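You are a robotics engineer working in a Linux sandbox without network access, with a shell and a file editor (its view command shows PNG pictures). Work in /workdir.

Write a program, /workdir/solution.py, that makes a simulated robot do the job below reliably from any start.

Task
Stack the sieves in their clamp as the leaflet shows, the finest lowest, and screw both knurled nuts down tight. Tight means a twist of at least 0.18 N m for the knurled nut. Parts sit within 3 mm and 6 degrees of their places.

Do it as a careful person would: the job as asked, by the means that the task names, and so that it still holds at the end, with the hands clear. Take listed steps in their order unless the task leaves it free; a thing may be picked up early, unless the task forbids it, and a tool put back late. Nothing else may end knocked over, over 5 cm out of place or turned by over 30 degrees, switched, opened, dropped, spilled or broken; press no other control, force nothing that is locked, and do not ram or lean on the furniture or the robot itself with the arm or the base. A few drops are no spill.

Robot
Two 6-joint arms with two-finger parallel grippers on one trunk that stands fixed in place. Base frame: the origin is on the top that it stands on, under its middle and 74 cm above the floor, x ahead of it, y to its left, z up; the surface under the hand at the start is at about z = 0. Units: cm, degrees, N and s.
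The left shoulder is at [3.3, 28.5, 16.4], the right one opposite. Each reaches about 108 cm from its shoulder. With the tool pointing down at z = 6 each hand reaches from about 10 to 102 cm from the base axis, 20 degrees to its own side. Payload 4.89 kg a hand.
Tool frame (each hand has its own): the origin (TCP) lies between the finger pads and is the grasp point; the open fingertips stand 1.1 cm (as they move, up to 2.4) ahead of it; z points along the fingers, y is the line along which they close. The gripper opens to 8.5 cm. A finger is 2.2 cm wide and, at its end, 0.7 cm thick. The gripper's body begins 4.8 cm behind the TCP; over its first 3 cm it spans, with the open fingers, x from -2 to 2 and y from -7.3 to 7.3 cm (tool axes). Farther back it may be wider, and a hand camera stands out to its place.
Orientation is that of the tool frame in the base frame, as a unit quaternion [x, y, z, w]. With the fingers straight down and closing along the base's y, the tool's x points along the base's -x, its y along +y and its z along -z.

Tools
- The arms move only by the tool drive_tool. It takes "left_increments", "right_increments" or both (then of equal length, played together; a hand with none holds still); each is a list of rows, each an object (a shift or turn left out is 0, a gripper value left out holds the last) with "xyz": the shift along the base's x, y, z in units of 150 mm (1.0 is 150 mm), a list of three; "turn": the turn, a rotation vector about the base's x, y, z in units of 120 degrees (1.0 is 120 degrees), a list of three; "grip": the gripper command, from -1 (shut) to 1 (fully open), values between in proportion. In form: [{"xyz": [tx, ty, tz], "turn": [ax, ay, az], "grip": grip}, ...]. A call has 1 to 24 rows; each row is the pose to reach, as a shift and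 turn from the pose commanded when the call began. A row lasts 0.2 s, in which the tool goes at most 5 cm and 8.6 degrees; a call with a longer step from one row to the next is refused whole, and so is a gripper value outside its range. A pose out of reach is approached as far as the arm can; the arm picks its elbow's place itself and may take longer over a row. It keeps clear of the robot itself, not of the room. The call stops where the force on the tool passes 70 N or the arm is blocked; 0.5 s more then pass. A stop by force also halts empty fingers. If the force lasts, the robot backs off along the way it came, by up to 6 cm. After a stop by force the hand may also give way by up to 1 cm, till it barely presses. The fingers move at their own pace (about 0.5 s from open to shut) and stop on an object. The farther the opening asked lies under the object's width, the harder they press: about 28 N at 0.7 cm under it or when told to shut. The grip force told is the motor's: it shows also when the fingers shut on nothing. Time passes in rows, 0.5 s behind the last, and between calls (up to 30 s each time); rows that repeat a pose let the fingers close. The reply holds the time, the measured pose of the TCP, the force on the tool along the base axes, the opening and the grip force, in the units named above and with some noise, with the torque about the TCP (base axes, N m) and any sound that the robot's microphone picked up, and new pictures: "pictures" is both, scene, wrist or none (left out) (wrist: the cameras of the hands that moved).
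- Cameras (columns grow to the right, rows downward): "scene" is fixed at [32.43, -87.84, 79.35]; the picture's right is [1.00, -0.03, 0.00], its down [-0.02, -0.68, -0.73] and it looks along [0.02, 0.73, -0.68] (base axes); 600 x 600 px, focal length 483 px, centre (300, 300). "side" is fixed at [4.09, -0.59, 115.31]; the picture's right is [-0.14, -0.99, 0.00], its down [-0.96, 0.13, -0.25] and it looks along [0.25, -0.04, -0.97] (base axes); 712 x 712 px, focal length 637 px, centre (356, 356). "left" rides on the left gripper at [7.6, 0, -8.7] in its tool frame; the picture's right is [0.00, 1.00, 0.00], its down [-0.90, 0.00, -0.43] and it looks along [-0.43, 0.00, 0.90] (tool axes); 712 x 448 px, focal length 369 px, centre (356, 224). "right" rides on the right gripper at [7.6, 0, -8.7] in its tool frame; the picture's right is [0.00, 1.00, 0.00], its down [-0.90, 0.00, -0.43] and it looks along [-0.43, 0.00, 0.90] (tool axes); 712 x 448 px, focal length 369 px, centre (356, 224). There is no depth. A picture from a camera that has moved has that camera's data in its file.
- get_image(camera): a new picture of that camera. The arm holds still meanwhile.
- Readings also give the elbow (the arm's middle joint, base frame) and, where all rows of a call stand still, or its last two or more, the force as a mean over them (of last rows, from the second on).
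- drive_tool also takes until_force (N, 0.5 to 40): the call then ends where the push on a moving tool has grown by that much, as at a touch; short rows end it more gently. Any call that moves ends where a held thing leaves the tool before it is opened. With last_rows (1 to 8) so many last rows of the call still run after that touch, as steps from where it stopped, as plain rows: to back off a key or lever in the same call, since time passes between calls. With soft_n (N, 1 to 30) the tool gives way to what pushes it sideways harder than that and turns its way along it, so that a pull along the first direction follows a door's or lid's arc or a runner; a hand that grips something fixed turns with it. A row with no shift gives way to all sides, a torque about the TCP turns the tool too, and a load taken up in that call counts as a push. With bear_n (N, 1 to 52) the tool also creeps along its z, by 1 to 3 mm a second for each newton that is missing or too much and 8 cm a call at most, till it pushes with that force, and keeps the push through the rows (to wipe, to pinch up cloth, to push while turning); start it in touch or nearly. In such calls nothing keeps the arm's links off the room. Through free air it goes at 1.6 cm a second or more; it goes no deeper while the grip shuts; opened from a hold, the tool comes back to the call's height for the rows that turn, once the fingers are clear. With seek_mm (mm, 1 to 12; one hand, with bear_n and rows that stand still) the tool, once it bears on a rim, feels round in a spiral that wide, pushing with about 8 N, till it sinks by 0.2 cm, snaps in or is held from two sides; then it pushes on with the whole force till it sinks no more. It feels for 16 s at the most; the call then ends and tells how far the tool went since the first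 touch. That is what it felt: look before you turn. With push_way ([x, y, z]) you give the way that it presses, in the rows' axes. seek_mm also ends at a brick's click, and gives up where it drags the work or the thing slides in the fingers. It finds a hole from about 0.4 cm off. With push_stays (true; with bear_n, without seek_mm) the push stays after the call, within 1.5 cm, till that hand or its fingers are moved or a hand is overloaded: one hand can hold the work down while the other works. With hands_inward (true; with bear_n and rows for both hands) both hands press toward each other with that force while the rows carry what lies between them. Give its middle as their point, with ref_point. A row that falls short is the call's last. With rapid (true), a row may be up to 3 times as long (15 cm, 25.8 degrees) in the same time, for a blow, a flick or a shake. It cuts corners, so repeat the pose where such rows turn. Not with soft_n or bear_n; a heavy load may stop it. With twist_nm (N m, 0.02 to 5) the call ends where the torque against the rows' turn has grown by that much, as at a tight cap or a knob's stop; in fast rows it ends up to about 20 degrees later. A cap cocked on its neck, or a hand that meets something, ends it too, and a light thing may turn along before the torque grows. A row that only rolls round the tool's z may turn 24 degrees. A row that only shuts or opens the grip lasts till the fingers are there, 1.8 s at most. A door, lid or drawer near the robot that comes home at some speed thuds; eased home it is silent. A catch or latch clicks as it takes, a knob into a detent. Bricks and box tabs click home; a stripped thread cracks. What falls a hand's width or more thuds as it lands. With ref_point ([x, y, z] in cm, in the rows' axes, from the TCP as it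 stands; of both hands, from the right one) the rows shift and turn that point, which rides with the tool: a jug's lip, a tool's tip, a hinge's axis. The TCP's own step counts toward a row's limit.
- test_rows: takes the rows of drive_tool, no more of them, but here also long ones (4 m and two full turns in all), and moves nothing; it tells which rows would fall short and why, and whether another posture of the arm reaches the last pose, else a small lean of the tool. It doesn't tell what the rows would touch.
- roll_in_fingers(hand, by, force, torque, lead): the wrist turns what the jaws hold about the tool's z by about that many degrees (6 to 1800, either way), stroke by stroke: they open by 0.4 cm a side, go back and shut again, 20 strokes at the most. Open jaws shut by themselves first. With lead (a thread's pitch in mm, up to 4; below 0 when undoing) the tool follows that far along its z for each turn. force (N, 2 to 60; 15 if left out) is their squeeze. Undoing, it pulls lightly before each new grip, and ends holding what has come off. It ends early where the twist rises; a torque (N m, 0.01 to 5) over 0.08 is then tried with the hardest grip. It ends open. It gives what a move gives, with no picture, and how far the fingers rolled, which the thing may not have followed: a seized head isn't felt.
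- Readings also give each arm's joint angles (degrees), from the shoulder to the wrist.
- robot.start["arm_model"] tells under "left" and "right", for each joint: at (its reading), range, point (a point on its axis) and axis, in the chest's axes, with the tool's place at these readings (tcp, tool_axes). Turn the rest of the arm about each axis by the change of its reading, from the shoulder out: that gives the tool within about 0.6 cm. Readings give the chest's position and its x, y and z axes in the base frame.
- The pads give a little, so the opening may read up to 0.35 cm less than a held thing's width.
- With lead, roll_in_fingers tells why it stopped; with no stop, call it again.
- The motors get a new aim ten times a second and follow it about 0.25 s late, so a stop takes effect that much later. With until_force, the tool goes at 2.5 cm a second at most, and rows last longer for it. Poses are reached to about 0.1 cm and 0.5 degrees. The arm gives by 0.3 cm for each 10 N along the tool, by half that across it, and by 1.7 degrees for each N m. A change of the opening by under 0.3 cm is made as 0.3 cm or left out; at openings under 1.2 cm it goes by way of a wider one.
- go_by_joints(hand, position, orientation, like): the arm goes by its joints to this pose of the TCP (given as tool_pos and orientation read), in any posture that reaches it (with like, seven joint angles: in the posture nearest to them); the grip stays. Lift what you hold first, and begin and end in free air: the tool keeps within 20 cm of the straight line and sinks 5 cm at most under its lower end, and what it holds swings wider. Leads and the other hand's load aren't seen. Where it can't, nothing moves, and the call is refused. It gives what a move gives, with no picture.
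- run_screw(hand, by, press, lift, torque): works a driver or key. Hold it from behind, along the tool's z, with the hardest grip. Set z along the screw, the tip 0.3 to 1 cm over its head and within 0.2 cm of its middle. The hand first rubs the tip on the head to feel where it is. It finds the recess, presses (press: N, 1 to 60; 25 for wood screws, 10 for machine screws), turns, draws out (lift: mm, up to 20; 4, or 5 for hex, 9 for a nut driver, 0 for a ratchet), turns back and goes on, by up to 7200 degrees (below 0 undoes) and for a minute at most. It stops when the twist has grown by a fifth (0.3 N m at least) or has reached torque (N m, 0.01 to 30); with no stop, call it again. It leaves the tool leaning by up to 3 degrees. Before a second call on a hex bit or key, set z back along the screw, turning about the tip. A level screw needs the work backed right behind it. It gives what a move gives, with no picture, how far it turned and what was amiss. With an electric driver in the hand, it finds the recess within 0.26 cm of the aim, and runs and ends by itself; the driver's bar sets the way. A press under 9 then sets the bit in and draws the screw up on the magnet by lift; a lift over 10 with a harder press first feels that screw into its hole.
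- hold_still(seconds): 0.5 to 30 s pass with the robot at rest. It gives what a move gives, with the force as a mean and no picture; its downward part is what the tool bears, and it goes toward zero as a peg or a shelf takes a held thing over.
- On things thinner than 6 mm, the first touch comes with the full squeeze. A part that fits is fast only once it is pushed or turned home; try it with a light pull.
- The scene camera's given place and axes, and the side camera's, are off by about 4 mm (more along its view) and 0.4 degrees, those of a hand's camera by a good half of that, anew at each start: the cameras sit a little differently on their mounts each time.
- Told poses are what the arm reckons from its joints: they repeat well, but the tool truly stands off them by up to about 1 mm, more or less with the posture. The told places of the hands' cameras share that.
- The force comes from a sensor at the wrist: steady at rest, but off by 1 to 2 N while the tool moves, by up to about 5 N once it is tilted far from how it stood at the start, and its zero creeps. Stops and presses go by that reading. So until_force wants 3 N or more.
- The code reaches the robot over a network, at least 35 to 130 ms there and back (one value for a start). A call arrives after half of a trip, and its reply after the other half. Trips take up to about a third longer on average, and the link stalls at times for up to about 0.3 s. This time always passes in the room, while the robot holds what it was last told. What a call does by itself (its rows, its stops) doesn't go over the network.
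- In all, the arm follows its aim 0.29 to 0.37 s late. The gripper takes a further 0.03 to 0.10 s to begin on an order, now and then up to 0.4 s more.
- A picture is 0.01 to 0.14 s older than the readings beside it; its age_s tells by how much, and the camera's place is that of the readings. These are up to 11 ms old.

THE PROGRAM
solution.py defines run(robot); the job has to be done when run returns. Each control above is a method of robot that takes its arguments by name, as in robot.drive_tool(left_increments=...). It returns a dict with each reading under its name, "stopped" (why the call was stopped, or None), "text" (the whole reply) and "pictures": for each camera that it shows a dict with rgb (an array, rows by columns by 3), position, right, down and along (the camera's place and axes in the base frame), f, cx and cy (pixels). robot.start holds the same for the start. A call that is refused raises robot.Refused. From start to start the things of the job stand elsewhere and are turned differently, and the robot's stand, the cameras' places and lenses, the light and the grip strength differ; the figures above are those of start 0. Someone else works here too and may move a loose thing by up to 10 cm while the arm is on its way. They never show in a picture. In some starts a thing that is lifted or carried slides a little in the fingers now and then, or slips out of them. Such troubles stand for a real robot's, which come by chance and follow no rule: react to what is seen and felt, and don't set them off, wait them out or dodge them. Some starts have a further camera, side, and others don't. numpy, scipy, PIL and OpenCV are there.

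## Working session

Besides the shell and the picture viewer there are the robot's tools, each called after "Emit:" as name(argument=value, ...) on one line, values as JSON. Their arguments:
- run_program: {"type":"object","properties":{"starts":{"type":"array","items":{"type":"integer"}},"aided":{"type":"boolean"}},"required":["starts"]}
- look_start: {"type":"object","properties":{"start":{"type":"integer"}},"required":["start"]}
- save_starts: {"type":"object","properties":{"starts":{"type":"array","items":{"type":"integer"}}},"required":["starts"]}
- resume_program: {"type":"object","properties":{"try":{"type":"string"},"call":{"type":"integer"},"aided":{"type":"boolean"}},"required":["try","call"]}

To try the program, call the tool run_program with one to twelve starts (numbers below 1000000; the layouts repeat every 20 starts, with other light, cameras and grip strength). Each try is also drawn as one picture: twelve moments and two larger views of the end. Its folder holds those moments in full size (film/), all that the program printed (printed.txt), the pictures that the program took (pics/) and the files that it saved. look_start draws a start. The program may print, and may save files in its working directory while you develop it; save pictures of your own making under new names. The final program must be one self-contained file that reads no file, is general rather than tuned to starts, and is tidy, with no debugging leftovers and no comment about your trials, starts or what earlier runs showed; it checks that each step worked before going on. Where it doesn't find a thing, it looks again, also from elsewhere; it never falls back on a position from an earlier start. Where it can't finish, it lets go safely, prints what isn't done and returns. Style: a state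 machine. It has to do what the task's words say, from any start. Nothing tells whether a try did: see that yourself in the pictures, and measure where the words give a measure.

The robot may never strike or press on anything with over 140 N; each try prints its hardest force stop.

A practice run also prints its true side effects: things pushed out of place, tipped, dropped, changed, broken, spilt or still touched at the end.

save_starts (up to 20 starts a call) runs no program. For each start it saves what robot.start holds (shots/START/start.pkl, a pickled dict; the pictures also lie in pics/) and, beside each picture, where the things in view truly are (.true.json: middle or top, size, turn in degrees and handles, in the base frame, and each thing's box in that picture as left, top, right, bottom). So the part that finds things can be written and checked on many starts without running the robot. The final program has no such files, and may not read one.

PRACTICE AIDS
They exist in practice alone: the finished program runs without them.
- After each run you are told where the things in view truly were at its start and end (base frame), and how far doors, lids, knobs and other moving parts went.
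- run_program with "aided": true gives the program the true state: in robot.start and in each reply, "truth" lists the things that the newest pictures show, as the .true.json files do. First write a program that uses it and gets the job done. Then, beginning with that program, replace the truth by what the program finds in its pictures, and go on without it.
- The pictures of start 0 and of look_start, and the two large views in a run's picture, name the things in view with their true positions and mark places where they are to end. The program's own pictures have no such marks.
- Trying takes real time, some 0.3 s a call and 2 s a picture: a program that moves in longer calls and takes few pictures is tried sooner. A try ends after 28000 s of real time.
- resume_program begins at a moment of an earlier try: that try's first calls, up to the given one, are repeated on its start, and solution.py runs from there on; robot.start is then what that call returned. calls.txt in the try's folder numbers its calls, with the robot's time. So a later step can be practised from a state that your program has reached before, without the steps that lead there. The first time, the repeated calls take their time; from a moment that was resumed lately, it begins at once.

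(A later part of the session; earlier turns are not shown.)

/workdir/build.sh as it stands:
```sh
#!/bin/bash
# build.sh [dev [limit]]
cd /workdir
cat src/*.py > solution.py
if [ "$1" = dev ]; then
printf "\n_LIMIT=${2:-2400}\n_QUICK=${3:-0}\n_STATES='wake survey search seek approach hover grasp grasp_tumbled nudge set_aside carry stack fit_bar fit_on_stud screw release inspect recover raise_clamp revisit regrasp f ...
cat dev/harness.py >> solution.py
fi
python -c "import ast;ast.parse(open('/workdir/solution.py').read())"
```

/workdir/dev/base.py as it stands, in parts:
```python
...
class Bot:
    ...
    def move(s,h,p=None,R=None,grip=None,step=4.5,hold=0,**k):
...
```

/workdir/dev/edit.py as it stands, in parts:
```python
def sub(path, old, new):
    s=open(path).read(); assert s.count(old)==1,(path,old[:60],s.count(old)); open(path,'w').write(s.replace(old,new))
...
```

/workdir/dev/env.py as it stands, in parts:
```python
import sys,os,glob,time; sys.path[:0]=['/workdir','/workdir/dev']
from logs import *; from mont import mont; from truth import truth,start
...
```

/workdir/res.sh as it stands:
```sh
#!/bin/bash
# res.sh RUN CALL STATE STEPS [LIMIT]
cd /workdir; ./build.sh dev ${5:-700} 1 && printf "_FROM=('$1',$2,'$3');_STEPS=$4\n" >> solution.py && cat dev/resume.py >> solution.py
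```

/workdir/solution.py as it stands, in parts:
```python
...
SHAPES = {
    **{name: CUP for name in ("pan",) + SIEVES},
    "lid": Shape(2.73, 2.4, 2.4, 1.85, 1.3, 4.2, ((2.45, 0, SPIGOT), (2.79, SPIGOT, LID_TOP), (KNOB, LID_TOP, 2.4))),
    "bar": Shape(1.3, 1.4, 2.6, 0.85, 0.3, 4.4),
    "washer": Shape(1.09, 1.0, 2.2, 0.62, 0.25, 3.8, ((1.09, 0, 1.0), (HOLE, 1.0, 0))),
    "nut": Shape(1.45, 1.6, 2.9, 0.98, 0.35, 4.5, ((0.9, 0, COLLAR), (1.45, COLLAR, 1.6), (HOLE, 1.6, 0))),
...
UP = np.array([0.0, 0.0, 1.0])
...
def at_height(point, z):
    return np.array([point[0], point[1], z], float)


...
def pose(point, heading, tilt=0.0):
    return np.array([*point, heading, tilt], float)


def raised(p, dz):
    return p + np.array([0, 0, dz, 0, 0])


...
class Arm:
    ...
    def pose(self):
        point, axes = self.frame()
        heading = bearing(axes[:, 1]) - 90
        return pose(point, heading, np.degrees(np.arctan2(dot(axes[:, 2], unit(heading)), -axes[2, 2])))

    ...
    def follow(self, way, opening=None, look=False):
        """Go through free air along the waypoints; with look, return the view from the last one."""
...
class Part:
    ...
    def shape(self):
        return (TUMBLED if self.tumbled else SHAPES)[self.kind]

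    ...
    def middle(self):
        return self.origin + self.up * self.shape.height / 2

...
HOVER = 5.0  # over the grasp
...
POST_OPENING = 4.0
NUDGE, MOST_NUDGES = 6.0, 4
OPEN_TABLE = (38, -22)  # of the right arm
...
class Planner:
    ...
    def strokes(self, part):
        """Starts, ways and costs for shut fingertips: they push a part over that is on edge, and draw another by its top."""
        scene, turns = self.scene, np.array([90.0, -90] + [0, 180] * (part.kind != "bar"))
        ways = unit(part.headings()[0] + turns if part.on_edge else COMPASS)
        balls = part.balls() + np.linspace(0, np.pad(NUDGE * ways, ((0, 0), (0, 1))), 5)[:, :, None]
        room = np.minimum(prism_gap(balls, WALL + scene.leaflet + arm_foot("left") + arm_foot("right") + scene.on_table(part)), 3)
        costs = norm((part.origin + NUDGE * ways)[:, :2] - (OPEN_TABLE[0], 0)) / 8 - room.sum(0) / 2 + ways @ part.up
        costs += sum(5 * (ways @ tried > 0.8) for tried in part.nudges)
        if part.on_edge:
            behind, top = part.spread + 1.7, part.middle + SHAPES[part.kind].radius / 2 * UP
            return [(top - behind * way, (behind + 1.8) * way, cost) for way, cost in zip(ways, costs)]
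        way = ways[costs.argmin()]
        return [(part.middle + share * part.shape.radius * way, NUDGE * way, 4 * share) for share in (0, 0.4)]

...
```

```bash
cd /workdir && cat src/h_job.py
```

```text
# ---------------------------------------------------------------- the job

MOST_STATES, MOST_SURVEYS = 120, 4  # for one step
MOST_BUMPS, MOST_WAYS, MOST_SET_ASIDE = 3, 6, 7
OVERVIEW = (("right", 38, -40), ("left", 38, 26), ("left", 40, 4), ("right", 40, -18))
FURTHER_VIEWS = (("right", 30, -18), ("right", 32, -56), ("right", 47, -36), ("left", 30, 14), ("left", 34, 48), ("left", 47, 20))
FAR_VIEWS = (("right", 56, -46), ("left", 56, 40))
CLEAR = 30.4  # the hand's height when it is free of the clamp


class Job:
    """A state machine: each state is a method that returns the next one."""

    def __init__(self, robot):
        self.link = Link(robot)
        self.arms = {side: Arm(self.link, side) for side in MIRROR}
        self.arms["left"].other, self.arms["right"].other = self.arms["right"], self.arms["left"]
        self.scene = Scene()
        self.planner = Planner(self.scene)
        self.move = None
        self.states = self.surveys = self.bumps = 0

    def run(self):
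        state = self.wake
        while state:
            self.states += 1
            try:
                if self.states == MOST_STATES:
                    raise Stuck("one step takes too many tries")
                if self.bumps == MOST_BUMPS:
                    self.bumps = 0
                    raise Stuck("something unseen is in the arms' way")
                state = state()
            except Setback as why:
                print(f"setback: {why}")
                self.bumps += isinstance(why, Bump)
                state = self.recover
            except Stuck as why:
                print(f"stopped: {why}; not done: {', '.join(self.scene.to_do()) or 'parking the arms'}")
                state = self.give_up

    # moving about

    def free_way(self, arm, goal, opening=None, onward=()):
        ways = arm.routes(goal, self.scene.for_travel(arm), arm.tool() if opening is None else hand_balls(opening))
        return next((way for way in itertools.islice(ways, MOST_WAYS) if arm.reaches([*way, *onward], opening)), None)

    def travel(self, arm, goal, opening=None, look=False, onward=()):
        """Go to a pose, provided that the hand can also go onward from it."""
        way, aims = self.free_way(arm, goal, opening, onward), [(arm, p) for p in (goal, *onward)]
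        if way is None:
            self.planner.ruled_out.append(aims[-1])
            raise Setback(f"the {arm.side} arm has no free way")
        try:
            return arm.follow(way, opening, look)
        except Bump:
            self.planner.blocked += aims
            raise

    def park(self, arm):
        goal = self.planner.parked(arm)
        if norm(arm.pose()[:3] - goal[:3]) > 2:
            self.travel(arm, goal, None if arm.load else OPEN)

    def overview(self, side, x, y):
        """A view straight down from high up; the fingers in it show how the camera sits."""
        arm = self.arms[side]
        if norm(arm.other.pose()[:2] - (x, y)) < 32:
            self.park(arm.other)
        view = self.travel(arm, pose((x, y, 37), 0, -25), OPEN, look=True)
        if arm.camera.matched < 0.75:
            fitted = fitted_camera(self.link.readings["pictures"][side], view.table_colour())
            arm.camera = max(fitted, arm.camera, key=lambda camera: camera.matched)
        return arm.view(self.link.readings)

    def close_views(self, spot):
        """Two views of a spot from well apart, or as many as can be had."""
        views = []
        for arm, lookout in self.planner.lookouts(self.arms.values(), spot):
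            if len(views) < 2 and all(norm(view.eye - eyes(lookout)) > 9 for view in views):
                self.park(arm.other)
                if self.free_way(arm, lookout, OPEN):
                    views.append(self.travel(arm, lookout, OPEN, look=True))
        return views

    # states: finding the parts

    def wake(self):
        for arm in self.arms.values():
            arm.rise(37, opening=OPEN)
        return self.survey

    def survey(self):
        """Look the table over, from further places too while something is missing."""
        scene = self.scene
        self.surveys += 1
        if self.surveys > MOST_SURVEYS:
            raise Stuck(f"no {scene.to_do()[0] if scene.clamp else 'clamp'} stands in view and within reach")
        self.planner.ruled_out.clear()
        kinds = list(dict.fromkeys(scene.to_do())) + ["clamp"] * (not scene.placed)
        views = [self.overview(*place) for place in OVERVIEW]
        scene.leaflet = leaflet_prisms(views)
        sighted = []
        while views:
            sighted += things_in(views.pop(), kinds, *BENCH)
        scene.take_stock(sighted)
        kinds += ["fallen"] * (scene.clamp is None or scene.fallen)
        for place in FURTHER_VIEWS:
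            if scene.clamp is None or scene.missing():
                sighted += things_in(self.overview(*place), kinds, *BENCH)
                scene.take_stock(sighted)
        if scene.clamp and not scene.fallen and scene.to_do()[0] not in [part.kind for part in scene.loose]:
            return partial(self.seek, Part(scene.to_do()[0], scene.clamp.origin))
        return self.approach

    def search(self):
        """Look round the place where the part was, from higher up."""
        arm, part = self.move.arm, self.move.part
        for height in (17, 30):
            if part in self.scene.update(arm.rise(height, look=True), part.origin, 16):
                return self.approach
        self.scene.mirages.append(part.origin)
        return self.survey

    def seek(self, part):
        """Find a part that may have fallen, whichever way up it lies."""
        scene, tried = self.scene, []
        scene.loose = [other for other in scene.loose if other is not part]
        for place in sorted(OVERVIEW + FURTHER_VIEWS + FAR_VIEWS, key=lambda place: norm(part.origin[:2] - place[1:])):
            view = self.overview(*place)
            if scene.shows_bar(view, part) if part.kind == "bar" else self.shows_round(view, part, tried):
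                scene.loose.append(part)
                break
        return self.approach

    def shows_round(self, view, part, tried):
        """Take a close look at what might be a round part in a view, but for the spots already tried."""
        for spot in self.scene.strays(view, part.kind)[:2]:
            if all(norm(spot - other) > 2 for other in tried):
                tried.append(spot)
                fit = posture([self.scene.unexplained(view, part.kind) for view in self.close_views(spot)], part.kind, spot)
                if fit is not None:
                    part.lay(fit)
                    return True
        return False

    def approach(self):
        """Choose the arm and the grasp for the next step."""
        if not self.scene.to_do():
            return self.finish
        if self.scene.fallen and not self.scene.in_the_way():
            return self.raise_clamp
        move = self.scene.clamp and self.planner.next_move(self.arms.values())
        if move is None:
            return self.survey
        self.move = move
        return self.hover if move.stroke is None else self.nudge

    def hover(self):
        """Hover over the part till a fresh look agrees with the plan."""
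        move = self.move
        self.park(move.arm.other)
        view = self.travel(move.arm, raised(move.pick, HOVER), move.part.shape.opening, True, [move.pick])
        if move.part not in self.scene.update(view, move.part.origin, 12):
            return partial(self.seek, move.part) if move.part.tumbled else self.search
        fresh = self.planner.next_move([move.arm])
        if fresh is None or fresh.stroke is not None:
            return self.approach
        self.move, change = fresh, near_heading(fresh.pick, move.pick) - move.pick
        if norm(change[:3]) > 0.6 or norm(change[3:]) > 11:
            return self.hover
        return self.grasp_tumbled if fresh.part.tumbled else self.grasp

    # states: taking a part

    def grasp(self):
        arm, part, pick = self.move.arm, self.move.part, self.move.pick
        shape, outline = part.shape, OUTLINES[part.kind]
        touched = arm.feel([raised(pick, HOVER - 0.5), pick], 0.5, 5.0)
        fit = fit_on_table(arm.look(), outline, part.origin, pick[3], 0.45)
        if touched or fit.found < 0.45 or norm(fit.origin - part.origin) > 0.35:
            arm.rise(pick[2] + HOVER)
            return self.approach
        pick = pick + [*(fit.origin - part.origin), 0, 0]
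        part.origin = fit.origin
        arm.follow([pick])
        view = arm.grip(shape.width - 1.0, look=True)
        fit = refine(view, outline, part.origin, level_axes(pick[3]), (0.2, 0.2, 0, 0, 0, 0), (3, 2, 1.5))
        hold = arm.load = Hold(part, (fit.origin - view.tcp) @ view.tool, view.tool.T @ fit.axes,
                               None if part.angle is None else part.angle - pick[3], fit.found)
        if not arm.holds():
            raise Setback(f"the fingers missed the {part.kind}")
        self.scene.loose.remove(part)
        self.move.taken = True
        hold.read_label(view, 180)
        arm.rise(pick[2] + HOVER)
        unread = part.kind in SIEVES and hold.angle is None and part.set_aside < MOST_SET_ASIDE
        return self.set_aside if self.move.place is None or unread else self.carry

    def grasp_tumbled(self):
        """Take a part as the close views showed it, to stand it up; one that lies upside down takes two goes."""
        arm, part, pick = self.move.arm, self.move.part, self.move.pick
        arm.feel([raised(pick, HOVER - 0.5), pick], 0.5, 5.0)
        self.scene.loose.remove(part)
        self.move.taken, arm.load = True, hold_from(part, arm.pose())
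        arm.grip(part.shape.width - 1.0)
        if not arm.holds():
            raise Setback(f"the fingers missed the {part.kind}")
        arm.rise(pick[2] + HOVER)
        return self.set_aside

    def nudge(self):
        """With the shut fingertips, shift a part that cannot be taken as it lies."""
        move, arm, part = self.move, self.move.arm, self.move.part
        self.park(arm.other)
        self.travel(arm, raised(move.pick, HOVER), 0.0, onward=[move.pick, move.pick + move.stroke])
        part.nudges.append(unit(bearing(move.stroke)))
        touched = arm.feel([raised(move.pick, -0.2)], 0.2)
        if not part.on_edge:
            arm.wipe(move.stroke, 4.0)
        elif not touched:
            arm.feel([move.pick + move.stroke], 0.4, 6.0)
        lift = 0.0 if part.on_edge and not touched else 2.5
        arm.follow([raised(arm.pose(), lift), raised(move.pick, lift), raised(move.pick, HOVER)])
        return partial(self.seek, part)

    def check_hold(self, view):
        arm = self.move.arm
        if not arm.holds():
            raise Setback(f"the {self.move.part.kind} slipped out of the fingers")
        if not arm.load.part.tumbled:
            arm.load.measure(view)

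    def set_aside(self):
        """Stand the held part on a free spot, from where it can be taken squarely."""
        arm, part = self.move.arm, self.move.part
        hold, (spot, heading) = arm.load, self.planner.spot(arm)
        goal = hold.table_pose(spot, heading)
        self.check_hold(self.travel(arm, raised(goal, HOVER), look=True, onward=[goal]))
        goal = hold.table_pose(spot, heading)
        arm.feel([raised(goal, HOVER), raised(goal, -0.4)], 0.22)
        arm.let_go()
        self.move.taken = False
        part.origin, part.angle, part.blank = spot, None if hold.angle is None else hold.angle + heading, []
        part.set_aside += 1
        self.scene.loose.append(part)
        arm.rise(goal[2] + HOVER)
        return partial(self.seek, part) if part.tumbled or part.set_aside > 1 else self.approach

    # states: fitting a part

    def over_seat(self, z):
        move = self.move
        return move.arm.load.hand_pose(self.scene.seat(move.part.kind, move.place, z), move.heading)

    def askew(self):
        """The turn that is missing for a sieve's label to face the front, or for the bar to lie along the clamp."""
        move, hold = self.move, self.move.arm.load
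        if move.part.kind in SIEVES and hold.angle is not None:
            return wrap(self.scene.front() - hold.angle - move.heading)
        return wrap(self.scene.clamp.angle - move.heading, 180) if move.part.kind == "bar" else 0.0

    def settle_heading(self):
        """Take that turn into the plan; returns whether the hand then has room at the clamp."""
        move = self.move
        move.heading += self.askew()
        return np.isfinite(self.planner.clamp_cost(move.arm, move.arm.load, move.place, [move.heading])[0])

    def carry(self):
        """Bring the part over the clamp and measure both; the bar waits to one side, to leave the studs in view."""
        move, arm, kind = self.move, self.move.arm, self.move.part.kind
        self.settle_heading()
        goal = self.over_seat(ENTRY)
        goal[:3] += 4.0 * unit(goal[3] + 90) * (kind == "bar")
        view = self.travel(arm, goal, look=True, onward=[self.over_seat(SEATS[kind])])
        self.check_hold(view)
        if self.scene.refit_clamp(view, arm.load) > 0.7:
            return self.carry
        if not self.settle_heading() or abs(arm.load.tilt) > (2.5 if kind == "nut" else 12):
            return self.set_aside
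        return self.stack if kind in STACK else self.fit_bar if kind == "bar" else self.fit_on_stud

    def underside(self):
        """The height of the highest point of the held part's underside, from a fresh look."""
        arm, kind = self.move.arm, self.move.part.kind
        self.check_hold(arm.look())
        origin, axes = arm.load.frame(*arm.frame())
        return origin[2] + abs(axes[2, 0]) * (SPAN if kind == "bar" else SHAPES[kind].radius)

    def sink(self, aim, end, stride, force=4.0):
        """Lower the part by feel, to a height at the most; an aim is a place and a heading."""
        self.move.arm.feel([self.move.arm.load.hand_pose(at_height(aim[0], end), aim[1])], stride, force)
        return self.underside()

    def probe(self, aim, start, end, stride):
        """Lift the part to a height, move it over an aim and lower it there."""
        arm = self.move.arm
        over = arm.load.hand_pose(at_height(aim[0], start), aim[1])
        arm.follow([raised(arm.pose(), max(over[2] - arm.pose()[2], 0)), over])
        return self.sink(aim, end, stride)

    def find_way_in(self, aims, end, inside, stride):
        """Try aim after aim over a stud till the part sinks under a height."""
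        for aim in aims:
            if self.probe(aim, STUD_TOP + 0.6, end, stride) < inside:
                return aim
        raise Setback(f"the {self.move.part.kind} does not go over the stud")

    def stack(self):
        """Go down between the posts and seat the part in the rim under it; under a light push its chamfer centres it."""
        move, arm, seat = self.move, self.move.arm, SEATS[self.move.part.kind]
        view = arm.follow([self.over_seat(ENTRY), self.over_seat(seat + 2.0)], look=True)
        self.check_hold(view)
        centre = self.scene.rim(view, arm.load)
        for shift in grid(0.3, 0.3):
            if abs(self.askew()) > 2 and not self.settle_heading():
                break
            gap = self.probe((centre + shift, move.heading), seat + 1.3, seat - 0.7, 0.15) - seat
            for _ in range(2):
                if 0.25 < gap < 1.0:
                    arm.bear(5.5)
                    gap = self.underside() - seat
            if gap < -0.5 or abs(arm.load.tilt) > 12:
                break
            if gap <= 0.25 and abs(self.askew()) < 4:
                return self.release
        raise Setback(f"the {move.part.kind} does not find its seat")

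    def stud_tip(self, x, offsets):
        """Measure a stud's tip with the held part at these offsets from it, ahead and aside; further ahead if need be."""
        arm, heading, scene = self.move.arm, self.move.heading, self.scene
        for further in (0, 1.5, 3.0):
            tips = []
            for ahead, aside in offsets:
                over = scene.seat("bar", x, STUD_TOP) + level_axes(heading) @ [ahead + further, aside, 4.0]
                way = self.free_way(arm, arm.load.hand_pose(over, heading))
                if way:
                    view = arm.follow(way, look=True)
                    self.check_hold(view)
                    if further:
                        scene.refit_clamp(view, arm.load)
                    tips += scene.stud_tip(view, x, arm.load)
            if tips:
                return np.mean(tips, 0)
        raise Setback("the tip of the stud does not show")

    def fit_bar(self):
        """Pass both holes over the studs; the aims shift each end sideways, and the bar lengthwise."""
        heading = self.move.heading
        behind = -SPAN * np.sign(dot(self.scene.clamp.axes[:, 0], unit(heading)))
        front, back = (self.stud_tip(x, ((5.5, 3.7), (5.5, -3.7))) for x in (-behind, behind))
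        heading = self.move.heading = bearing(front - back)
        shifts = sorted(itertools.product((0, 0.1, -0.1), repeat=3), key=norm)
        aims = [((front + back) / 2 + level_axes(heading) @ [along, (a + b) / 2, 0], heading + np.degrees((a - b) / (2 * SPAN)))
                for along, a, b in shifts]
        self.move.arm.follow([self.over_seat(ENTRY)])
        return self.slide_down(self.find_way_in(aims, STUD_TOP - 0.55, STUD_TOP - 0.35, 0.06))

    def fit_on_stud(self):
        """Pass a washer over its stud, or set a nut on the start of the thread."""
        move = self.move
        tip = self.stud_tip(move.place, ((0, 0),))
        aims = [(tip + shift, move.heading) for shift in grid(0.2, 0.1)]
        if move.part.kind == "nut":
            self.find_way_in(aims, NUT_START - 0.4, NUT_START + 0.1, 0.08)
            return self.screw
        return self.slide_down(self.find_way_in(aims, STUD_TOP - 0.7, STUD_TOP - 0.45, 0.08))

    def slide_down(self, aim):
        seat = SEATS[self.move.part.kind]
        for force in (4.0, 5.5, 7.0):
            if self.sink(aim, seat - 0.5, 0.18, force) < seat + 0.3:
                return self.release
        self.move.arm.let_go()
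        return self.inspect

    def screw(self):
        """Run the nut down, watching that it sinks, till the twist rises to what is asked."""
        arm, twists = self.move.arm, list(TWISTS)
        nut, _ = arm.load.frame(*arm.frame())
        arm.load = None
        while twists:
            stop = self.link.call("roll_in_fingers", hand=arm.side, by=1800, lead=THREAD, torque=twists[0])["stopped"] or ""
            if "nothing" in stop:
                arm.grip(SHAPES["nut"].opening)
                break
            before, nut = nut, fit_height(arm.look(), nut_outline, nut, np.eye(3)).origin
            seated = nut[2] < SEATS["nut"] + 0.25
            if seated and "twist" in stop:
                self.move.fitted = True
                return self.inspect
            if nut[2] > before[2] - 0.1:
                twists = twists[1:] * int(seated)
        raise Setback("the nut does not come down tight")

    def release(self):
        self.move.arm.let_go()
        self.move.fitted = True
        return self.inspect

    def inspect(self):
        """See, with the hand just above it, whether the part sits in its place."""
        move, scene, kind = self.move, self.scene, self.move.part.kind
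        seat = scene.seat(kind, move.place)
        hand = pick_poses(Part(kind, seat), move.arm.pose()[3:4], 0)[0]
        fit = scene.part_at_seat(move.arm.rise(hand[2] + 3.5, look=True), kind, move.place)
        if fit is not None and not (scene.is_home(fit, kind, move.place) and (move.fitted or kind != "nut")):
            move.part.origin, move.fitted = fit.origin, False
            return self.regrasp
        move.taken, placed = False, fit is not None or move.fitted
        if placed:
            scene.placed.append((kind, move.place))
            self.states = self.surveys = 0
        move.arm.rise(CLEAR)
        return self.approach if placed else partial(self.seek, move.part)

    # states: putting things right

    def recover(self):
        """Back out of whatever went wrong and take the step up again."""
        move, clamp = self.move, self.scene.clamp
        if move is None:
            return self.wake
        arm, kind = move.arm, move.part.kind
        if arm.load and not arm.holds():
            arm.let_go()
        here = arm.pose()
        with suppress(Shortfall):
            arm.rise(CLEAR if norm((here[:3] - clamp.origin)[:2]) < SPAN + 2 else 9)
        if arm.load:
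            return self.set_aside
        if move.taken and move.place is not None and norm((here[:3] - self.scene.seat(kind, move.place))[:2]) < 5:
            return self.revisit
        if move.taken:
            move.taken, move.part.origin = False, here[:3]
            return partial(self.seek, move.part)
        return self.approach

    def raise_clamp(self):
        """Stand a fallen clamp up again, once a close look agrees with the plan."""
        scene, self.move = self.scene, None
        arm, swing = self.planner.swing(self.arms.values())
        self.park(arm.other)
        view = self.travel(arm, raised(swing[0], HOVER), POST_OPENING, True, swing[::5])
        scene.update(view, scene.clamp.origin, 16)
        if scene.refit_clamp(view) > 0.3 or scene.in_the_way():
            return self.approach
        touched = arm.feel([swing[0]], 0.4)
        arm.grip(0.4)
        if not touched and abs(arm.reading("grip_width") - 2 * POST) < 0.3:
            arm.feel(swing[1:], 0.8, 25.0)
        arm.grip(POST_OPENING)
        arm.follow([backed(arm.pose())])
        scene.clamp, scene.fallen = None, False
        return self.wake

    def revisit(self):
        """Bring the empty hand back over the place where the part left it."""
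        move, kind = self.move, self.move.part.kind
        hand = pick_poses(Part(kind, self.scene.seat(kind, move.place)), np.array([move.heading]), 0)[0]
        self.travel(move.arm, raised(hand, CLEAR - hand[2]), SHAPES[kind].opening)
        move.arm.feel([raised(hand, 3.5)], 0.5, 5.0)
        return self.inspect

    def regrasp(self):
        """Take up a part that lies amiss; a nut that resists a light pull is on the thread and is screwed on."""
        move, arm, part = self.move, self.move.arm, self.move.part
        pick = pick_poses(part, np.array([move.heading]), 0)[0]
        arm.follow([raised(arm.pose(), max(pick[2] + 2.5 - arm.pose()[2], 0)), raised(pick, 2.5)])
        arm.feel([pick], 0.25)
        view = arm.grip(part.shape.width - 1.0, look=True)
        part.angle = pick[3] if part.kind == "bar" else None
        arm.load = hold_from(part, arm.pose())
        arm.load.offset[1], arm.load.found = 0.0, 1.0
        self.check_hold(view)
        if arm.feel([raised(arm.pose(), 1.0)], 0.1, 5.0) and part.kind == "nut":
            return self.screw
        arm.rise(CLEAR)
        return self.set_aside

    # states: the end

    def finish(self):
        for arm in self.arms.values():
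            self.park(arm)
        print("done: the sieves are stacked and both nuts are tight")

    def give_up(self):
        """Put down what is held and take the hands out of the way, as far as that works."""
        steps = [self.set_aside] * bool(self.move and self.move.arm.holds())
        for step in steps + [partial(self.park, arm) for arm in self.arms.values()]:
            with suppress(Setback):
                step()


def run(robot):
    Job(robot).run()
```

```bash
cd /workdir && cat src/f_scene.py
```

```text
# ---------------------------------------------------------------- what is known of the table

SEATS = {**{kind: FLOOR + PITCH * i for i, kind in enumerate(STACK)},  # heights of the undersides
         "bar": SHOULDER, "washer": SHOULDER + 1.4, "nut": SHOULDER + 2.4}
NUT_START = 23.6  # where a nut meets the thread
CLOSE = 32.0  # from nearer than this a label can be read
TILTS = (0, 15, -15, 25, -25, 35, -35, 45, -45, -55, -65)  # of a hand at the table; its camera limits the forward ones
COMPASS = np.arange(0.0, 360, 5)


def part_balls(kind, origin, axes):
    radius = SHAPES[kind].radius
    spots = np.linspace(-7.3, 7.3, 9)[:, None] * unit(0.0) if kind == "bar" else max(radius - 1.3, 0) * unit(np.arange(0.0, 360, 45))
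    size = min(radius, 1.35)
    return np.column_stack([origin + (spots + size * UP) @ axes.T, np.full(len(spots), size)])


def part_corners(kind, origin, axes):
    """Points round a part."""
    shape = SHAPES[kind]
    plan = (shape.radius + 0.15) * unit(np.arange(0.0, 360, 20))
    plan[:, 0] += np.sign(plan[:, 0]) * (BAR_HALF - 0.5) * (kind == "bar")
    return origin + np.vstack([plan, plan + shape.height * UP]) @ axes.T


@dataclass(eq=False)
class Part:
    kind: str
    origin: np.ndarray  # the middle of its underside
    angle: float = None  # the bearing of a sieve's label or of the bar's length
    merit: float = 0.0
    blank: list = field(default_factory=list)  # the sides from which a sieve showed no label
    set_aside: int = 0
    nudges: list = field(default_factory=list)  # the ways in which it has been nudged
    tumbled: bool = False  # it does not stand upright on the table
    up: np.ndarray = field(default_factory=UP.copy)  # its axis

    @property
    def shape(self):
        return (TUMBLED if self.tumbled else SHAPES)[self.kind]

    @property
    def on_edge(self):
        return self.tumbled and (self.kind == "bar" or abs(self.up[2]) < 0.5)

    @property
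    def middle(self):
        return self.origin + self.up * self.shape.height / 2

    @property
    def spread(self):
        """How far it may reach from its middle across the table; of the bar, across its length."""
        return np.hypot(self.shape.radius, norm(self.up[:2]) * self.shape.height / 2)

    def lay(self, fit):
        """Take on the posture of a fit; what is nearly level counts as level, and a washer has no wrong side."""
        shape, up = SHAPES[self.kind], fit.axes[:, 2]
        foot = at_height(fit.origin + up * shape.height / 2, fit.origin[2] - depth_below(shape, up))
        up = up * np.sign(up[2]) if self.kind == "washer" else up
        self.up = UP * np.sign(up[2]) if norm(up[:2]) < 0.18 else up
        foot[2] *= foot[2] > 0.5
        self.origin, self.tumbled = resting(shape, foot, self.up), self.up[2] < 1 or foot[2] > 0
        self.angle, self.blank = None, []

    def pitch(self, heading):
        """How far it leans towards a heading."""
        return np.degrees(np.arctan2(dot(self.up, unit(heading)), self.up[2]))

    def axes(self, heading):
        """Its axes with x towards a heading along which it leans."""
        return leaned(level_axes(heading), 0, self.pitch(heading))

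    def lies_in(self, view):
        """Whether a view shows a tumbled part as it is thought to lie."""
        outline = edgewise_outline if self.kind == "bar" else partial(tumbled_outline, self.shape.walls)
        return refine(view, outline, self.origin, self.axes(self.headings()[0]), (0.1, 0.1, 0.1, 2, 2, 0)).found > 0.4

    def headings(self):
        """Those with which the fingers close squarely on it."""
        if self.kind != "bar" and abs(self.up[2]) == 1:
            return COMPASS
        return (self.angle if self.kind == "bar" else bearing(self.up)) + np.array([0.0, 180])

    def prism(self):
        shape = self.shape
        if self.kind == "bar":
            return prism(self.origin, shape.height, half=(BAR_HALF, shape.radius), angle=self.angle)
        return prism(self.middle, self.origin[2] + depth_below(shape, -self.up), self.spread)

    def balls(self):
        return part_balls(self.kind, self.origin, self.axes(self.headings()[0]))[None]

    def likely_angle(self):
        """The known angle; for a label not yet seen, the unseen side that is most towards the robot."""
        if self.angle is not None:
            return self.angle
        sides = 180 + np.array([0.0, 40, -40, 80, -80, 120, -120, 180])
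        return next((a for a in sides if all(abs(wrap(a - seen)) > 60 for seen in self.blank)), sides[0])

    def covers(self, point):
        return prism_gap(np.array([[*at_height(point, 0.3), 0]]), [self.prism()]) < 0.6


@dataclass
class Hold:
    """How a part sits in the fingers: its origin and axes in the tool frame, its angle from its own x."""
    part: Part
    offset: np.ndarray
    axes: np.ndarray
    angle: float = None
    found: float = 0.0

    @property
    def tilt(self):
        return np.degrees(np.arctan2(self.axes[2, 0], -self.axes[2, 2]))

    def frame(self, tcp, tool):
        return tcp + tool @ self.offset, tool @ self.axes

    def measure(self, view):
        """Fit the part again: it has stayed, slid down, turned between the pads, or shifted as well."""
        origin, axes = self.frame(view.tcp, view.tool)
        lever = self.part.shape.waist * UP
        outline, pivot = posed(OUTLINES[self.part.kind], -lever), origin + axes @ lever
        fit = refine(view, outline, pivot, axes, (0.03, 0.03, 0, 0, 0, 0), (2, 1.5))
        rivals = [fit_height(view, outline, pivot, axes)]
        if self.part.kind not in ("lid", "washer", "nut"):
            rivals += [refine(view, outline, pivot, leaned(axes, 0, pitch), (0.03, 0.03, 0.03, 0, 2, 0)) for pitch in (-6, -3, 3, 6)]
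        for rival in sorted(rivals, key=lambda rival: rival.found):
            changed = norm(rival.origin - pivot) > 0.15 or norm(rival.axes[:, 0] - axes[:, 0]) > np.radians(1.8)
            if changed and rival.found > fit.found + 0.05:
                fit = rival
        if fit.found < self.found - 0.25:
            shifts = grid(1.2, 0.1) @ axes.T[[0, 2, 1]]
            starts = [best_shift(view, outline, pivot, leaned(axes, 0, pitch), shifts) for pitch in (0, -8, 8, -16, 16)]
            rival = max((refine(view, outline, *start, (0.2, 0.05, 0.5, 0, 3, 0)) for start in starts), key=lambda f: f.found)
            if rival.found > max(fit.found + 0.15, self.found - 0.15):
                fit = rival
        self.offset, self.axes = (fit.origin - fit.axes @ lever - view.tcp) @ view.tool, view.tool.T @ fit.axes
        self.read_label(view, 20)

    def read_label(self, view, doubt):
        """Correct a sieve's angle, by so many degrees at the most."""
        label = label_bearing(view, *self.frame(view.tcp, view.tool)) if self.part.kind in SIEVES else None
        if label is not None and (self.angle is None or abs(wrap(label - self.angle)) <= doubt):
            self.angle = label

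    def hand_pose(self, origin, heading):
        """The pose that has the part standing level at this place."""
        hand = pose(origin, heading, self.tilt)
        hand[:3] -= tool_axes(hand) @ self.offset
        return hand

    def table_pose(self, spot, heading):
        """The pose that has the part on the table, as nearly level as the hand can lean."""
        hand = pose(spot, heading, np.clip(self.tilt, min(TILTS), max(TILTS)))
        hand[:3] = resting(self.part.shape, spot, tool_axes(hand) @ self.axes[:, 2]) - tool_axes(hand) @ self.offset
        return hand

    def balls(self):
        return part_balls(self.part.kind, self.offset, self.axes)

    def corners(self, view):
        return part_corners(self.part.kind, *self.frame(view.tcp, view.tool))


def things_in(view, kinds, low, high):
    """The parts of these kinds that a view shows on a patch of the table."""
    plan, robot = Plan(view, low, high), arm_foot("left") + arm_foot("right") + CAMERA_STAND[:1]
    parts = [Part(kind, fit.origin, None if kind in STUFF else fit.angle, merit)
             for kind in kinds for fit, merit in sightings(view, plan, kind)
             if prism_gap(np.array([[*fit.origin, 0]]), robot) > 0.8]
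    return sorted(parts, key=lambda part: -part.merit)


def without_rivals(parts):
    """Of parts that claim the same place, the likeliest."""
    kept = []
    for part in sorted(parts, key=lambda part: -part.merit):
        if not any(other.covers(part.origin) or part.covers(other.origin) for other in kept):
            kept.append(part)
    return kept


class Scene:
    def __init__(self):
        self.clamp = None
        self.fallen = False  # the clamp lies on its side, and its place is the one where it will stand
        self.leaflet = [prism((66, 0), 27, half=(14, 45))]
        self.loose = []
        self.placed = []  # pairs of kind and place along the clamp
        self.mirages = []  # where a close look did not bear out a far one

    def to_do(self):
        return STEPS[len(self.placed):]

    def missing(self):
        """The kinds of which fewer are known than are needed."""
        known = [part.kind for part in self.loose]
        return [kind for kind in dict.fromkeys(self.to_do()) if known.count(kind) < self.to_do().count(kind)]

    def tumbled(self):
        return [part for part in self.loose if part.tumbled]

    def free_places(self, kind):
        places = (SPAN, -SPAN) if kind in ("washer", "nut") else (0.0,)
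        return [x for x in places if (kind, x) not in self.placed]

    def seat(self, kind, x, z=None):
        return self.clamp.origin + self.clamp.axes @ [x, 0, SEATS[kind] if z is None else z]

    def front(self):
        """The bearing of the clamp's long side that faces the robot."""
        return 180 + wrap(self.clamp.angle - 90, 180)

    def stack_top(self):
        stacked = [kind for kind, _ in self.placed if kind in STACK]
        return SEATS[stacked[-1]] + SHAPES[stacked[-1]].height if stacked else 0.0

    def barred(self):
        return len(self.placed) > len(STACK)

    # obstacles

    def fixtures(self, arm):
        return WALL + CAMERA_STAND + arm_foot(arm.other.side) + self.leaflet

    def posts(self):
        return [prism(self.seat("bar", x), top, radius) for x in (SPAN, -SPAN)
                for top, radius in ((SHOULDER, POST), (STUD_TOP, STUD))]

    def head(self, bottom):
        """The bar and what comes on it, once it is there."""
        half = (BAR_HALF, SHAPES["nut"].radius)
        return [prism(self.clamp.origin, STUD_TOP + 0.7, 0, half, self.clamp.angle, bottom)] * self.barred()

    def standing(self):
        centre, angle = self.clamp.origin, self.clamp.angle
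        prisms = [prism(centre, BASE_TOP, half=BASE_HALF, angle=angle), prism(centre, max(self.stack_top(), RING_TOP), RING)]
        return prisms + self.posts() + self.head(SHOULDER)

    def lying(self):
        origin, axes = self.clamp.origin, self.clamp.axes
        posts = origin + fallen_posts(np.arange(3, STUD_TOP, 1.2)) @ axes.T
        base = prism(origin + axes @ [0, 7.2, 0], 10.2, half=(BASE_HALF[0], 2.2), angle=self.clamp.angle)
        return [base] + [prism(point, point[2] + POST, POST + 0.2) for point in posts]

    def on_table(self, without=None):
        return (self.lying() if self.fallen else self.standing()) + [part.prism() for part in self.loose if part is not without]

    def for_travel(self, arm):
        """Loose parts may have been moved, so all the table counts as taken up to their height."""
        prisms = self.fixtures(arm) + [prism((30, -5), CUP.height, half=(40, 70))] + [part.prism() for part in self.tumbled()]
        if self.fallen:
            prisms += self.lying()
        elif self.clamp is not None:
            prisms += [prism(self.clamp.origin, STUD_TOP + 0.7, POST, (SPAN, 0), self.clamp.angle),
                       prism(self.clamp.origin, self.stack_top(), CUP.radius), *self.head(0)]
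        return prisms

    def in_the_way(self):
        """The loose parts where a fallen clamp is to stand."""
        return [part for part in self.loose if self.fallen and prism_gap(part.balls(), self.standing()) < 0.7]

    # learning from views

    def believable(self, part):
        on_leaflet = prism_gap(np.array([[*part.origin, 0]]), self.leaflet[:1]) < 0
        in_stack = self.placed and norm((part.origin - self.clamp.origin)[:2]) < RING
        mirage = part.merit < 0.65 and any(norm(part.origin - spot) < 1.5 for spot in self.mirages)
        return not (on_leaflet or in_stack or mirage or any(other.covers(part.origin) for other in self.tumbled()))

    def take_stock(self, sighted):
        """Rebuild the list of loose parts from what several far views showed."""
        merged = []
        for part in sorted(filter(self.believable, sighted), key=lambda part: -part.merit):
            same = next((p for p in merged if p.kind == part.kind and norm(p.origin - part.origin) < 1.5), None)
            if same is None:
                merged.append(Part(part.kind, part.origin, part.angle, part.merit))
            else:
                same.merit += part.merit / 2
        clamp = max((p for p in merged if p.kind not in STEPS), key=lambda p: p.merit, default=None)
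        if clamp is not None:
            self.fallen = clamp.kind == "fallen"
            self.clamp = Fit(clamp.origin, level_axes(clamp.angle if self.fallen else wrap(clamp.angle + 90, 180) - 90))
        self.loose = self.tumbled()
        for part in without_rivals([p for p in merged if p.kind in STEPS]):
            if part.kind in self.missing():
                self.loose.append(part)

    def update(self, view, centre, reach):
        """Correct the loose parts round a place from a view; returns those that it shows."""
        low, high = np.maximum(centre[:2] - reach, BENCH[0]), np.clip(BENCH[1], centre[:2] + 3, centre[:2] + reach)
        news = without_rivals(filter(self.believable, things_in(view, dict.fromkeys(self.to_do()), low, high)))
        pairs = [(norm(new.origin - old.origin), new, old) for new in news for old in self.loose if new.kind == old.kind and not old.tumbled]
        seen = []
        for gap, new, old in sorted(pairs, key=lambda pair: pair[0]):
            if old not in seen and new in news and (gap < 1.5 or (new.merit > 0.45 and gap < 16)):
                if gap > 1.0:
                    old.angle, old.blank = None, []
                old.origin, old.angle = new.origin, new.angle if new.kind == "bar" else old.angle
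                seen.append(old)
                news.remove(new)
        for new in news:
            if new.merit > 0.5 and new.kind in self.missing():
                self.loose.append(new)
                seen.append(new)
        for part in seen:
            if part.kind in SIEVES and norm(view.eye - part.origin) < CLOSE:
                label = label_bearing(view, part.origin, np.eye(3))
                part.angle = part.angle if label is None else label
                part.blank += [bearing(view.eye - part.origin)] * (label is None)
        return seen + [part for part in self.tumbled() if part.lies_in(view)]

    def unexplained(self, view, kind):
        """The view with the known things blanked that might pass for a part of this kind."""
        known = [part.prism() for part in self.loose if not {kind, part.kind} <= set(SIEVES)]
        if kind not in SIEVES and not self.fallen:
            known += self.standing()[kind in ("washer", "nut"):]
        view.open_to_view = view.hiding(*map(prism_corners, known), np.vstack([*map(prism_corners, self.leaflet)]))
        return view

    def strays(self, view, kind):
        """Patches of a kind's colour that nothing known accounts for."""
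        known = self.leaflet + arm_foot("left") + arm_foot("right") + [self.standing()[0 if STUFF[kind] == "grey" else 1]]
        heaps = Plan(self.unexplained(view, kind), *ROLLING_GROUND).heaps(kind)
        return [place for place in heaps if prism_gap(np.array([[*place, 0]]), known) > 0.8]

    def shows_bar(self, view, bar):
        """Whether a view shows the bar, flat or on its edge; if so, it takes on that place."""
        for seen in things_in(self.unexplained(view, "bar"), ("bar", "edgewise"), *BENCH):
            if seen.merit > (0.4 if seen.kind == "bar" else 0.82) and self.believable(seen):
                bar.origin, bar.angle, bar.tumbled = seen.origin, seen.angle, seen.kind != "bar"
                return True
        return False

    def refit_clamp(self, view, load=None):
        """Measure the clamp afresh; returns how far it stood from where it was thought to be."""
        tops = {x: posed(tip_outline, (x, 0, STUD_TOP)) for x in (SPAN, -SPAN) if self.barred()}
        tops |= {x: posed(OUTLINES[kind], (x, 0, SEATS[kind])) for kind, x in self.placed if x}

        def outline(eye):
            if self.fallen:
                return fallen_outline(eye)
            return np.vstack([clamp_outline(eye, self.stack_top(), self.barred()), *(top(eye) for top in tops.values())])

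        mask = view.hiding(load.corners(view)) if load else None
        level = level_axes(self.clamp.angle)
        before = self.seat("bar", 0)
        for reach, step, turns in ((0.6, 0.15, (-1.5, 0, 1.5)), (11.0, 0.3, np.arange(-21.0, 22, 3))):
            origin, axes = best_shift(view, outline, at_height(before, 0), level, grid(reach, step), turns, mask)
            fit = refine(view, outline, origin, axes, (0.5, 0.5, 0, 0.2, 0.2, 3), (5, 3, 2, 1.5), mask)
            if fit.found > 0.55 and fit.in_view > 0.15:
                self.clamp = fit
                return norm(self.seat("bar", 0) - before)
        raise Setback("the clamp does not show where it should")

    def rim(self, view, load):
        """The middle of the rim that the held part is to sit in."""
        below = self.placed[-1][0] if self.placed else None
        outline = ring_outline if below is None else pan_rim_outline if below == "pan" else sieve_rim_outline
        guess = self.seat("pan", 0, SEATS.get(below, 0.0))
        fit = fit_place(view, outline, guess, 0.4, 0.05, (2, 1.5), view.hiding(load.corners(view)))
        return fit.origin if fit.found > 0.5 and fit.in_view > 0.15 else guess

    def stud_tip(self, view, x, load):
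        """The middle of a stud's end face, in a list that is empty where the view does not show it."""
        fit = fit_place(view, tip_outline, self.seat("bar", x, STUD_TOP), 0.3, 0.03, (1.5, 1, 1), view.hiding(load.corners(view)))
        return [fit.origin] * int(fit.found > 0.35 and fit.in_view > 0.6)

    def part_at_seat(self, view, kind, x):
        """A part in its place, or else caught somewhere above it; None where the view shows neither."""
        outline, seat, axes = OUTLINES[kind], self.seat(kind, x), level_axes(self.clamp.angle)
        fit = refine(view, outline, *best_shift(view, outline, seat, axes, grid(0.75, 0.075)), (0.3, 0.3, 0.3, 3, 3, 1))
        if fit.found > 0.5 and self.is_home(fit, kind, x):
            return fit
        perch = SPIGOT if kind in STACK else STUD_TOP - SEATS[kind]
        leans = [(0, 0), (0, 6), (0, -6)] + [(10, 0), (-10, 0), (0, 12), (0, -12)] * (kind != "bar")
        fits = [refine(view, outline, *best_shift(view, outline, seat + share * perch * UP, leaned(axes, *lean), grid(1.8, 0.15)),
                       (0.3, 0.3, 0.5, 4, 4, 2)) for share in (0.3, 0.7, 1.0) for lean in leans]
        return max((f for f in fits if f.found > 0.6 and f.origin[2] > seat[2] - 0.45), key=lambda f: f.found, default=None)

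    def is_home(self, fit, kind, x):
        miss = fit.origin - self.seat(kind, x)
        return norm(miss[:2]) < 0.8 and abs(miss[2]) < 0.35 and fit.lean < 5
```

```bash
cd /workdir && cat dev/edit.py && python - <<'EOF'
import os
os.chdir('/workdir/dev')
exec(open('edit.py').read())
sub(G,'''        if part.on_edge:
            behind, top = part.spread + 1.7, part.middle + SHAPES[part.kind].radius / 2 * UP
            return [(top - behind * way, (behind + 1.8) * way, cost) for way, cost in zip(ways, costs)]
''','''        if part.on_edge:
            along, low = abs(ways @ part.up), at_height(part.middle, max(part.middle[2] + SHAPES[part.kind].radius - 2.1, 0.5))
            behind = along * part.shape.height / 2 + np.sqrt(1 - np.minimum(along, 1)**2) * part.shape.radius + 1.7
            return [(low - gap * way, 4.2 * way + NUDGE_LIFT * UP, cost) for gap, way, cost in zip(behind, ways, costs)]
''')
sub(G,'''"""Starts, ways and costs for shut fingertips: they push a part over that is on edge, and draw another by its top."""''',
'''"""Starts, ways and costs for shut fingertips: they tip a part that is on edge with a rising push, and draw another by its top."""''')
sub(G,'NUDGE, MOST_NUDGES = 6.0, 4','NUDGE, NUDGE_LIFT, MOST_NUDGES = 6.0, 2.8, 4')
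sub(H,'''        lift = 0.0 if part.on_edge and not touched else 2.5
        arm.follow([raised(arm.pose(), lift), raised(move.pick, lift), raised(move.pick, HOVER)])
''','''        here, clear = arm.pose(), raised(move.pick, NUDGE_LIFT)
        arm.follow([raised(here, max(clear[2] - here[2], 0.5)), raised(clear, 0.5), raised(move.pick, HOVER)])
''')
EOF
./res.sh 031_start18 720 seek 1 && tail -5 solution.py
```

```text
def sub(path, old, new):
    s=open(path).read(); assert s.count(old)==1,(path,old[:60],s.count(old)); open(path,'w').write(s.replace(old,new))
def between(path, a, b, new):
    s=open(path).read(); i=s.index(a); j=s.index(b,i) if b else len(s); open(path,'w').write(s[:i]+new+s[j:])
A,B,C,D,E,F,G,H=[f'/workdir/src/{n}.py' for n in 'a_head b_kin c_see d_find e_arm f_scene g_plan h_job'.split()]
        job.wake=wake; return first
    job.wake=once
    n0=len(sc.placed); approach=job.approach
    job.approach=lambda: None if len(sc.placed)>=n0+_STEPS else approach()
Job.__init__=_restored
```

Emit:
resume_program(try="031_start18", call=720)

```text
start 18: the program ran to its end; ended at 1396 s after 60 calls; force stops 0; side effects: sieve bar was dropped, not set down; sieve pan was dropped, not set down; sieve lid was dropped, not set down; picture: runs/033_start18/film.png
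truly, at the start (base frame, cm): sieve clamp middle [28.8, -10.0, 11.9], turned -84.0 degrees; collecting pan middle [15.1, -2.4, 1.3], turned -83.0 degrees; purple sieve middle [35.4, -32.9, 1.3], turned -126.0 degrees; blue sieve middle [45.0, 19.9, 1.3], turned -97.0 degrees; teal sieve middle [25.2, -47.9, 1.3], turned -73.0 degrees; green sieve middle [20.6, 9.4, 1.3], turned -92.0 degrees; yellow sieve middle [13.0, -24.5, 1.3], turned -110.0 degrees; orange sieve middle [30.1, 19.0, 1.3], turned -94.0 degrees; red sieve middle [25.1, -29.4, 1.3], turned -94.0 degrees; sieve lid middle [14.1, 19.3, 1.2], turned -100.0 degrees; clamp bar middle [41.3, 3.6, 0.7], turned -100.0 degrees; thick washer middle [35.0, 3.1, 0.5], turned -84.0 degrees; thick washer middle [38.4, -20.2, 0.5], turned -80.0 degrees; knurled nut middle [39.7, -25.8, 0.8], turned 177.0 degrees; knurled nut middle [43.7, -33.5, 0.8], turned 161.0 degrees; leaflet middle [60.9, -22.3, 13.3], turned -102.0 degrees
truly, at the end (base frame, cm): sieve clamp middle [28.8, -10.0, 11.9], turned -84.0 degrees; collecting pan middle [28.8, -10.0, 3.2], turned 101.0 degrees; purple sieve middle [28.8, -10.0, 5.2], turned -84.0 degrees; blue sieve middle [28.8, -10.0, 7.2], turned -84.0 degrees; teal sieve middle [28.8, -10.0, 9.2], turned -84.0 degrees; green sieve middle [28.8, -10.0, 11.2], turned -85.0 degrees; yellow sieve middle [28.7, -10.0, 13.2], turned -85.0 degrees; orange sieve middle [28.7, -10.0, 15.2], turned -85.0 degrees; red sieve middle [28.7, -10.0, 17.2], turned -84.0 degrees; sieve lid middle [28.7, -10.0, 19.1], turned 138.0 degrees; clamp bar middle [28.8, -10.0, 21.1], turned 95.0 degrees; thick washer middle [38.0, 22.1, 0.5], turned -84.0 degrees; thick washer middle [38.4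, -20.2, 0.5], turned -80.0 degrees; knurled nut middle [39.7, -25.8, 0.8], turned 177.0 degrees; knurled nut middle [43.7, -33.5, 0.8], turned 161.0 degrees; leaflet middle [60.9, -22.3, 13.3], turned -102.0 degrees
140 MB real 99 s, sim 1396 s, 60 calls
```

```bash
cd /workdir && cat runs/033_start18/printed.txt | head -40; ls runs/033_start18 | head -20; cat runs/033_start18/trace.txt | head -60
```

```text
140 MB real 99 s, sim 1396 s, 60 calls
calls.txt
film
film.png
log.pkl
pics
printed.txt
solution.py
states.pkl
trace.txt
[0 0s] SEEK bar 
[4 1282s] APPROACH bar 
[4 1282s] HOVER bar 
[6 1286s] GRASP bar left pick [ 35.02   3.07   2.66 355.     0.  ] place None None part [35.02  3.07  0.  ] None
[11 1295s] SET_ASIDE bar 
[13 1297s]    measure [ 0.   -0.    2.66] tilt -0.1 a None
[17 1306s] APPROACH bar 
[17 1306s] NUDGE bar 
[23 1325s] SEEK bar 
[25 1328s] APPROACH bar 
[25 1328s] NUDGE bar 
[31 1348s] SEEK bar 
[33 1351s] APPROACH bar 
[33 1351s] HOVER bar 
[35 1355s] GRASP bar left pick [38.73  5.9   2.69 69.8   0.  ] place 0.0 -84.43071855157464 part [38.73  5.9   0.  ] 69.80278421113677
[40 1364s] CARRY bar 
[43 1371s]    measure [-0.    0.01  2.67] tilt 0.2 a 0.0
[43 1371s]    refit_clamp 0.07 [28.7  -9.97 -0.  ] a-84.6 lean0.1 v0.39 f0.78
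[43 1371s] FIT_BAR bar 
[45 1373s]    measure [-0.    0.01  2.67] tilt 0.2 a 0.0
[45 1373s]    stud_tip 7.0 [0.06 0.01 0.  ]
[47 1374s]    measure [-0.01  0.02  2.67] tilt 0.2 a 0.0
[47 1374s]    stud_tip 7.0 [ 0.02 -0.04  0.  ]
[49 1377s]    measure [-0.02  0.    2.67] tilt 0.2 a 0.0
[49 1377s]    stud_tip -7.0 [0.03 0.03 0.  ]
[51 1378s]    measure [-0.02  0.02  2.67] tilt 0.2 a 0.0
[51 1378s]    stud_tip -7.0 [-0.03 -0.05  0.  ]
[55 1387s]    measure [-0.02  0.01  2.67] tilt 0.2 a 0.0
[55 1387s]    underside bar 2.87 at [ 28.72  -9.93  25.94 -84.08   0.25] stop False
[57 1392s]    measure [-0.01  0.02  2.67] tilt 0.2 a 0.0
[57 1392s]    underside bar 0.02 at [ 28.73  -9.98  23.07 -84.57   0.41] stop True
[57 1392s] RELEASE bar 
[58 1394s] INSPECT bar 
[59 1395s]    part_at_seat bar [ 0.06 -0.13 -0.19] lean2.1 f0.79
```

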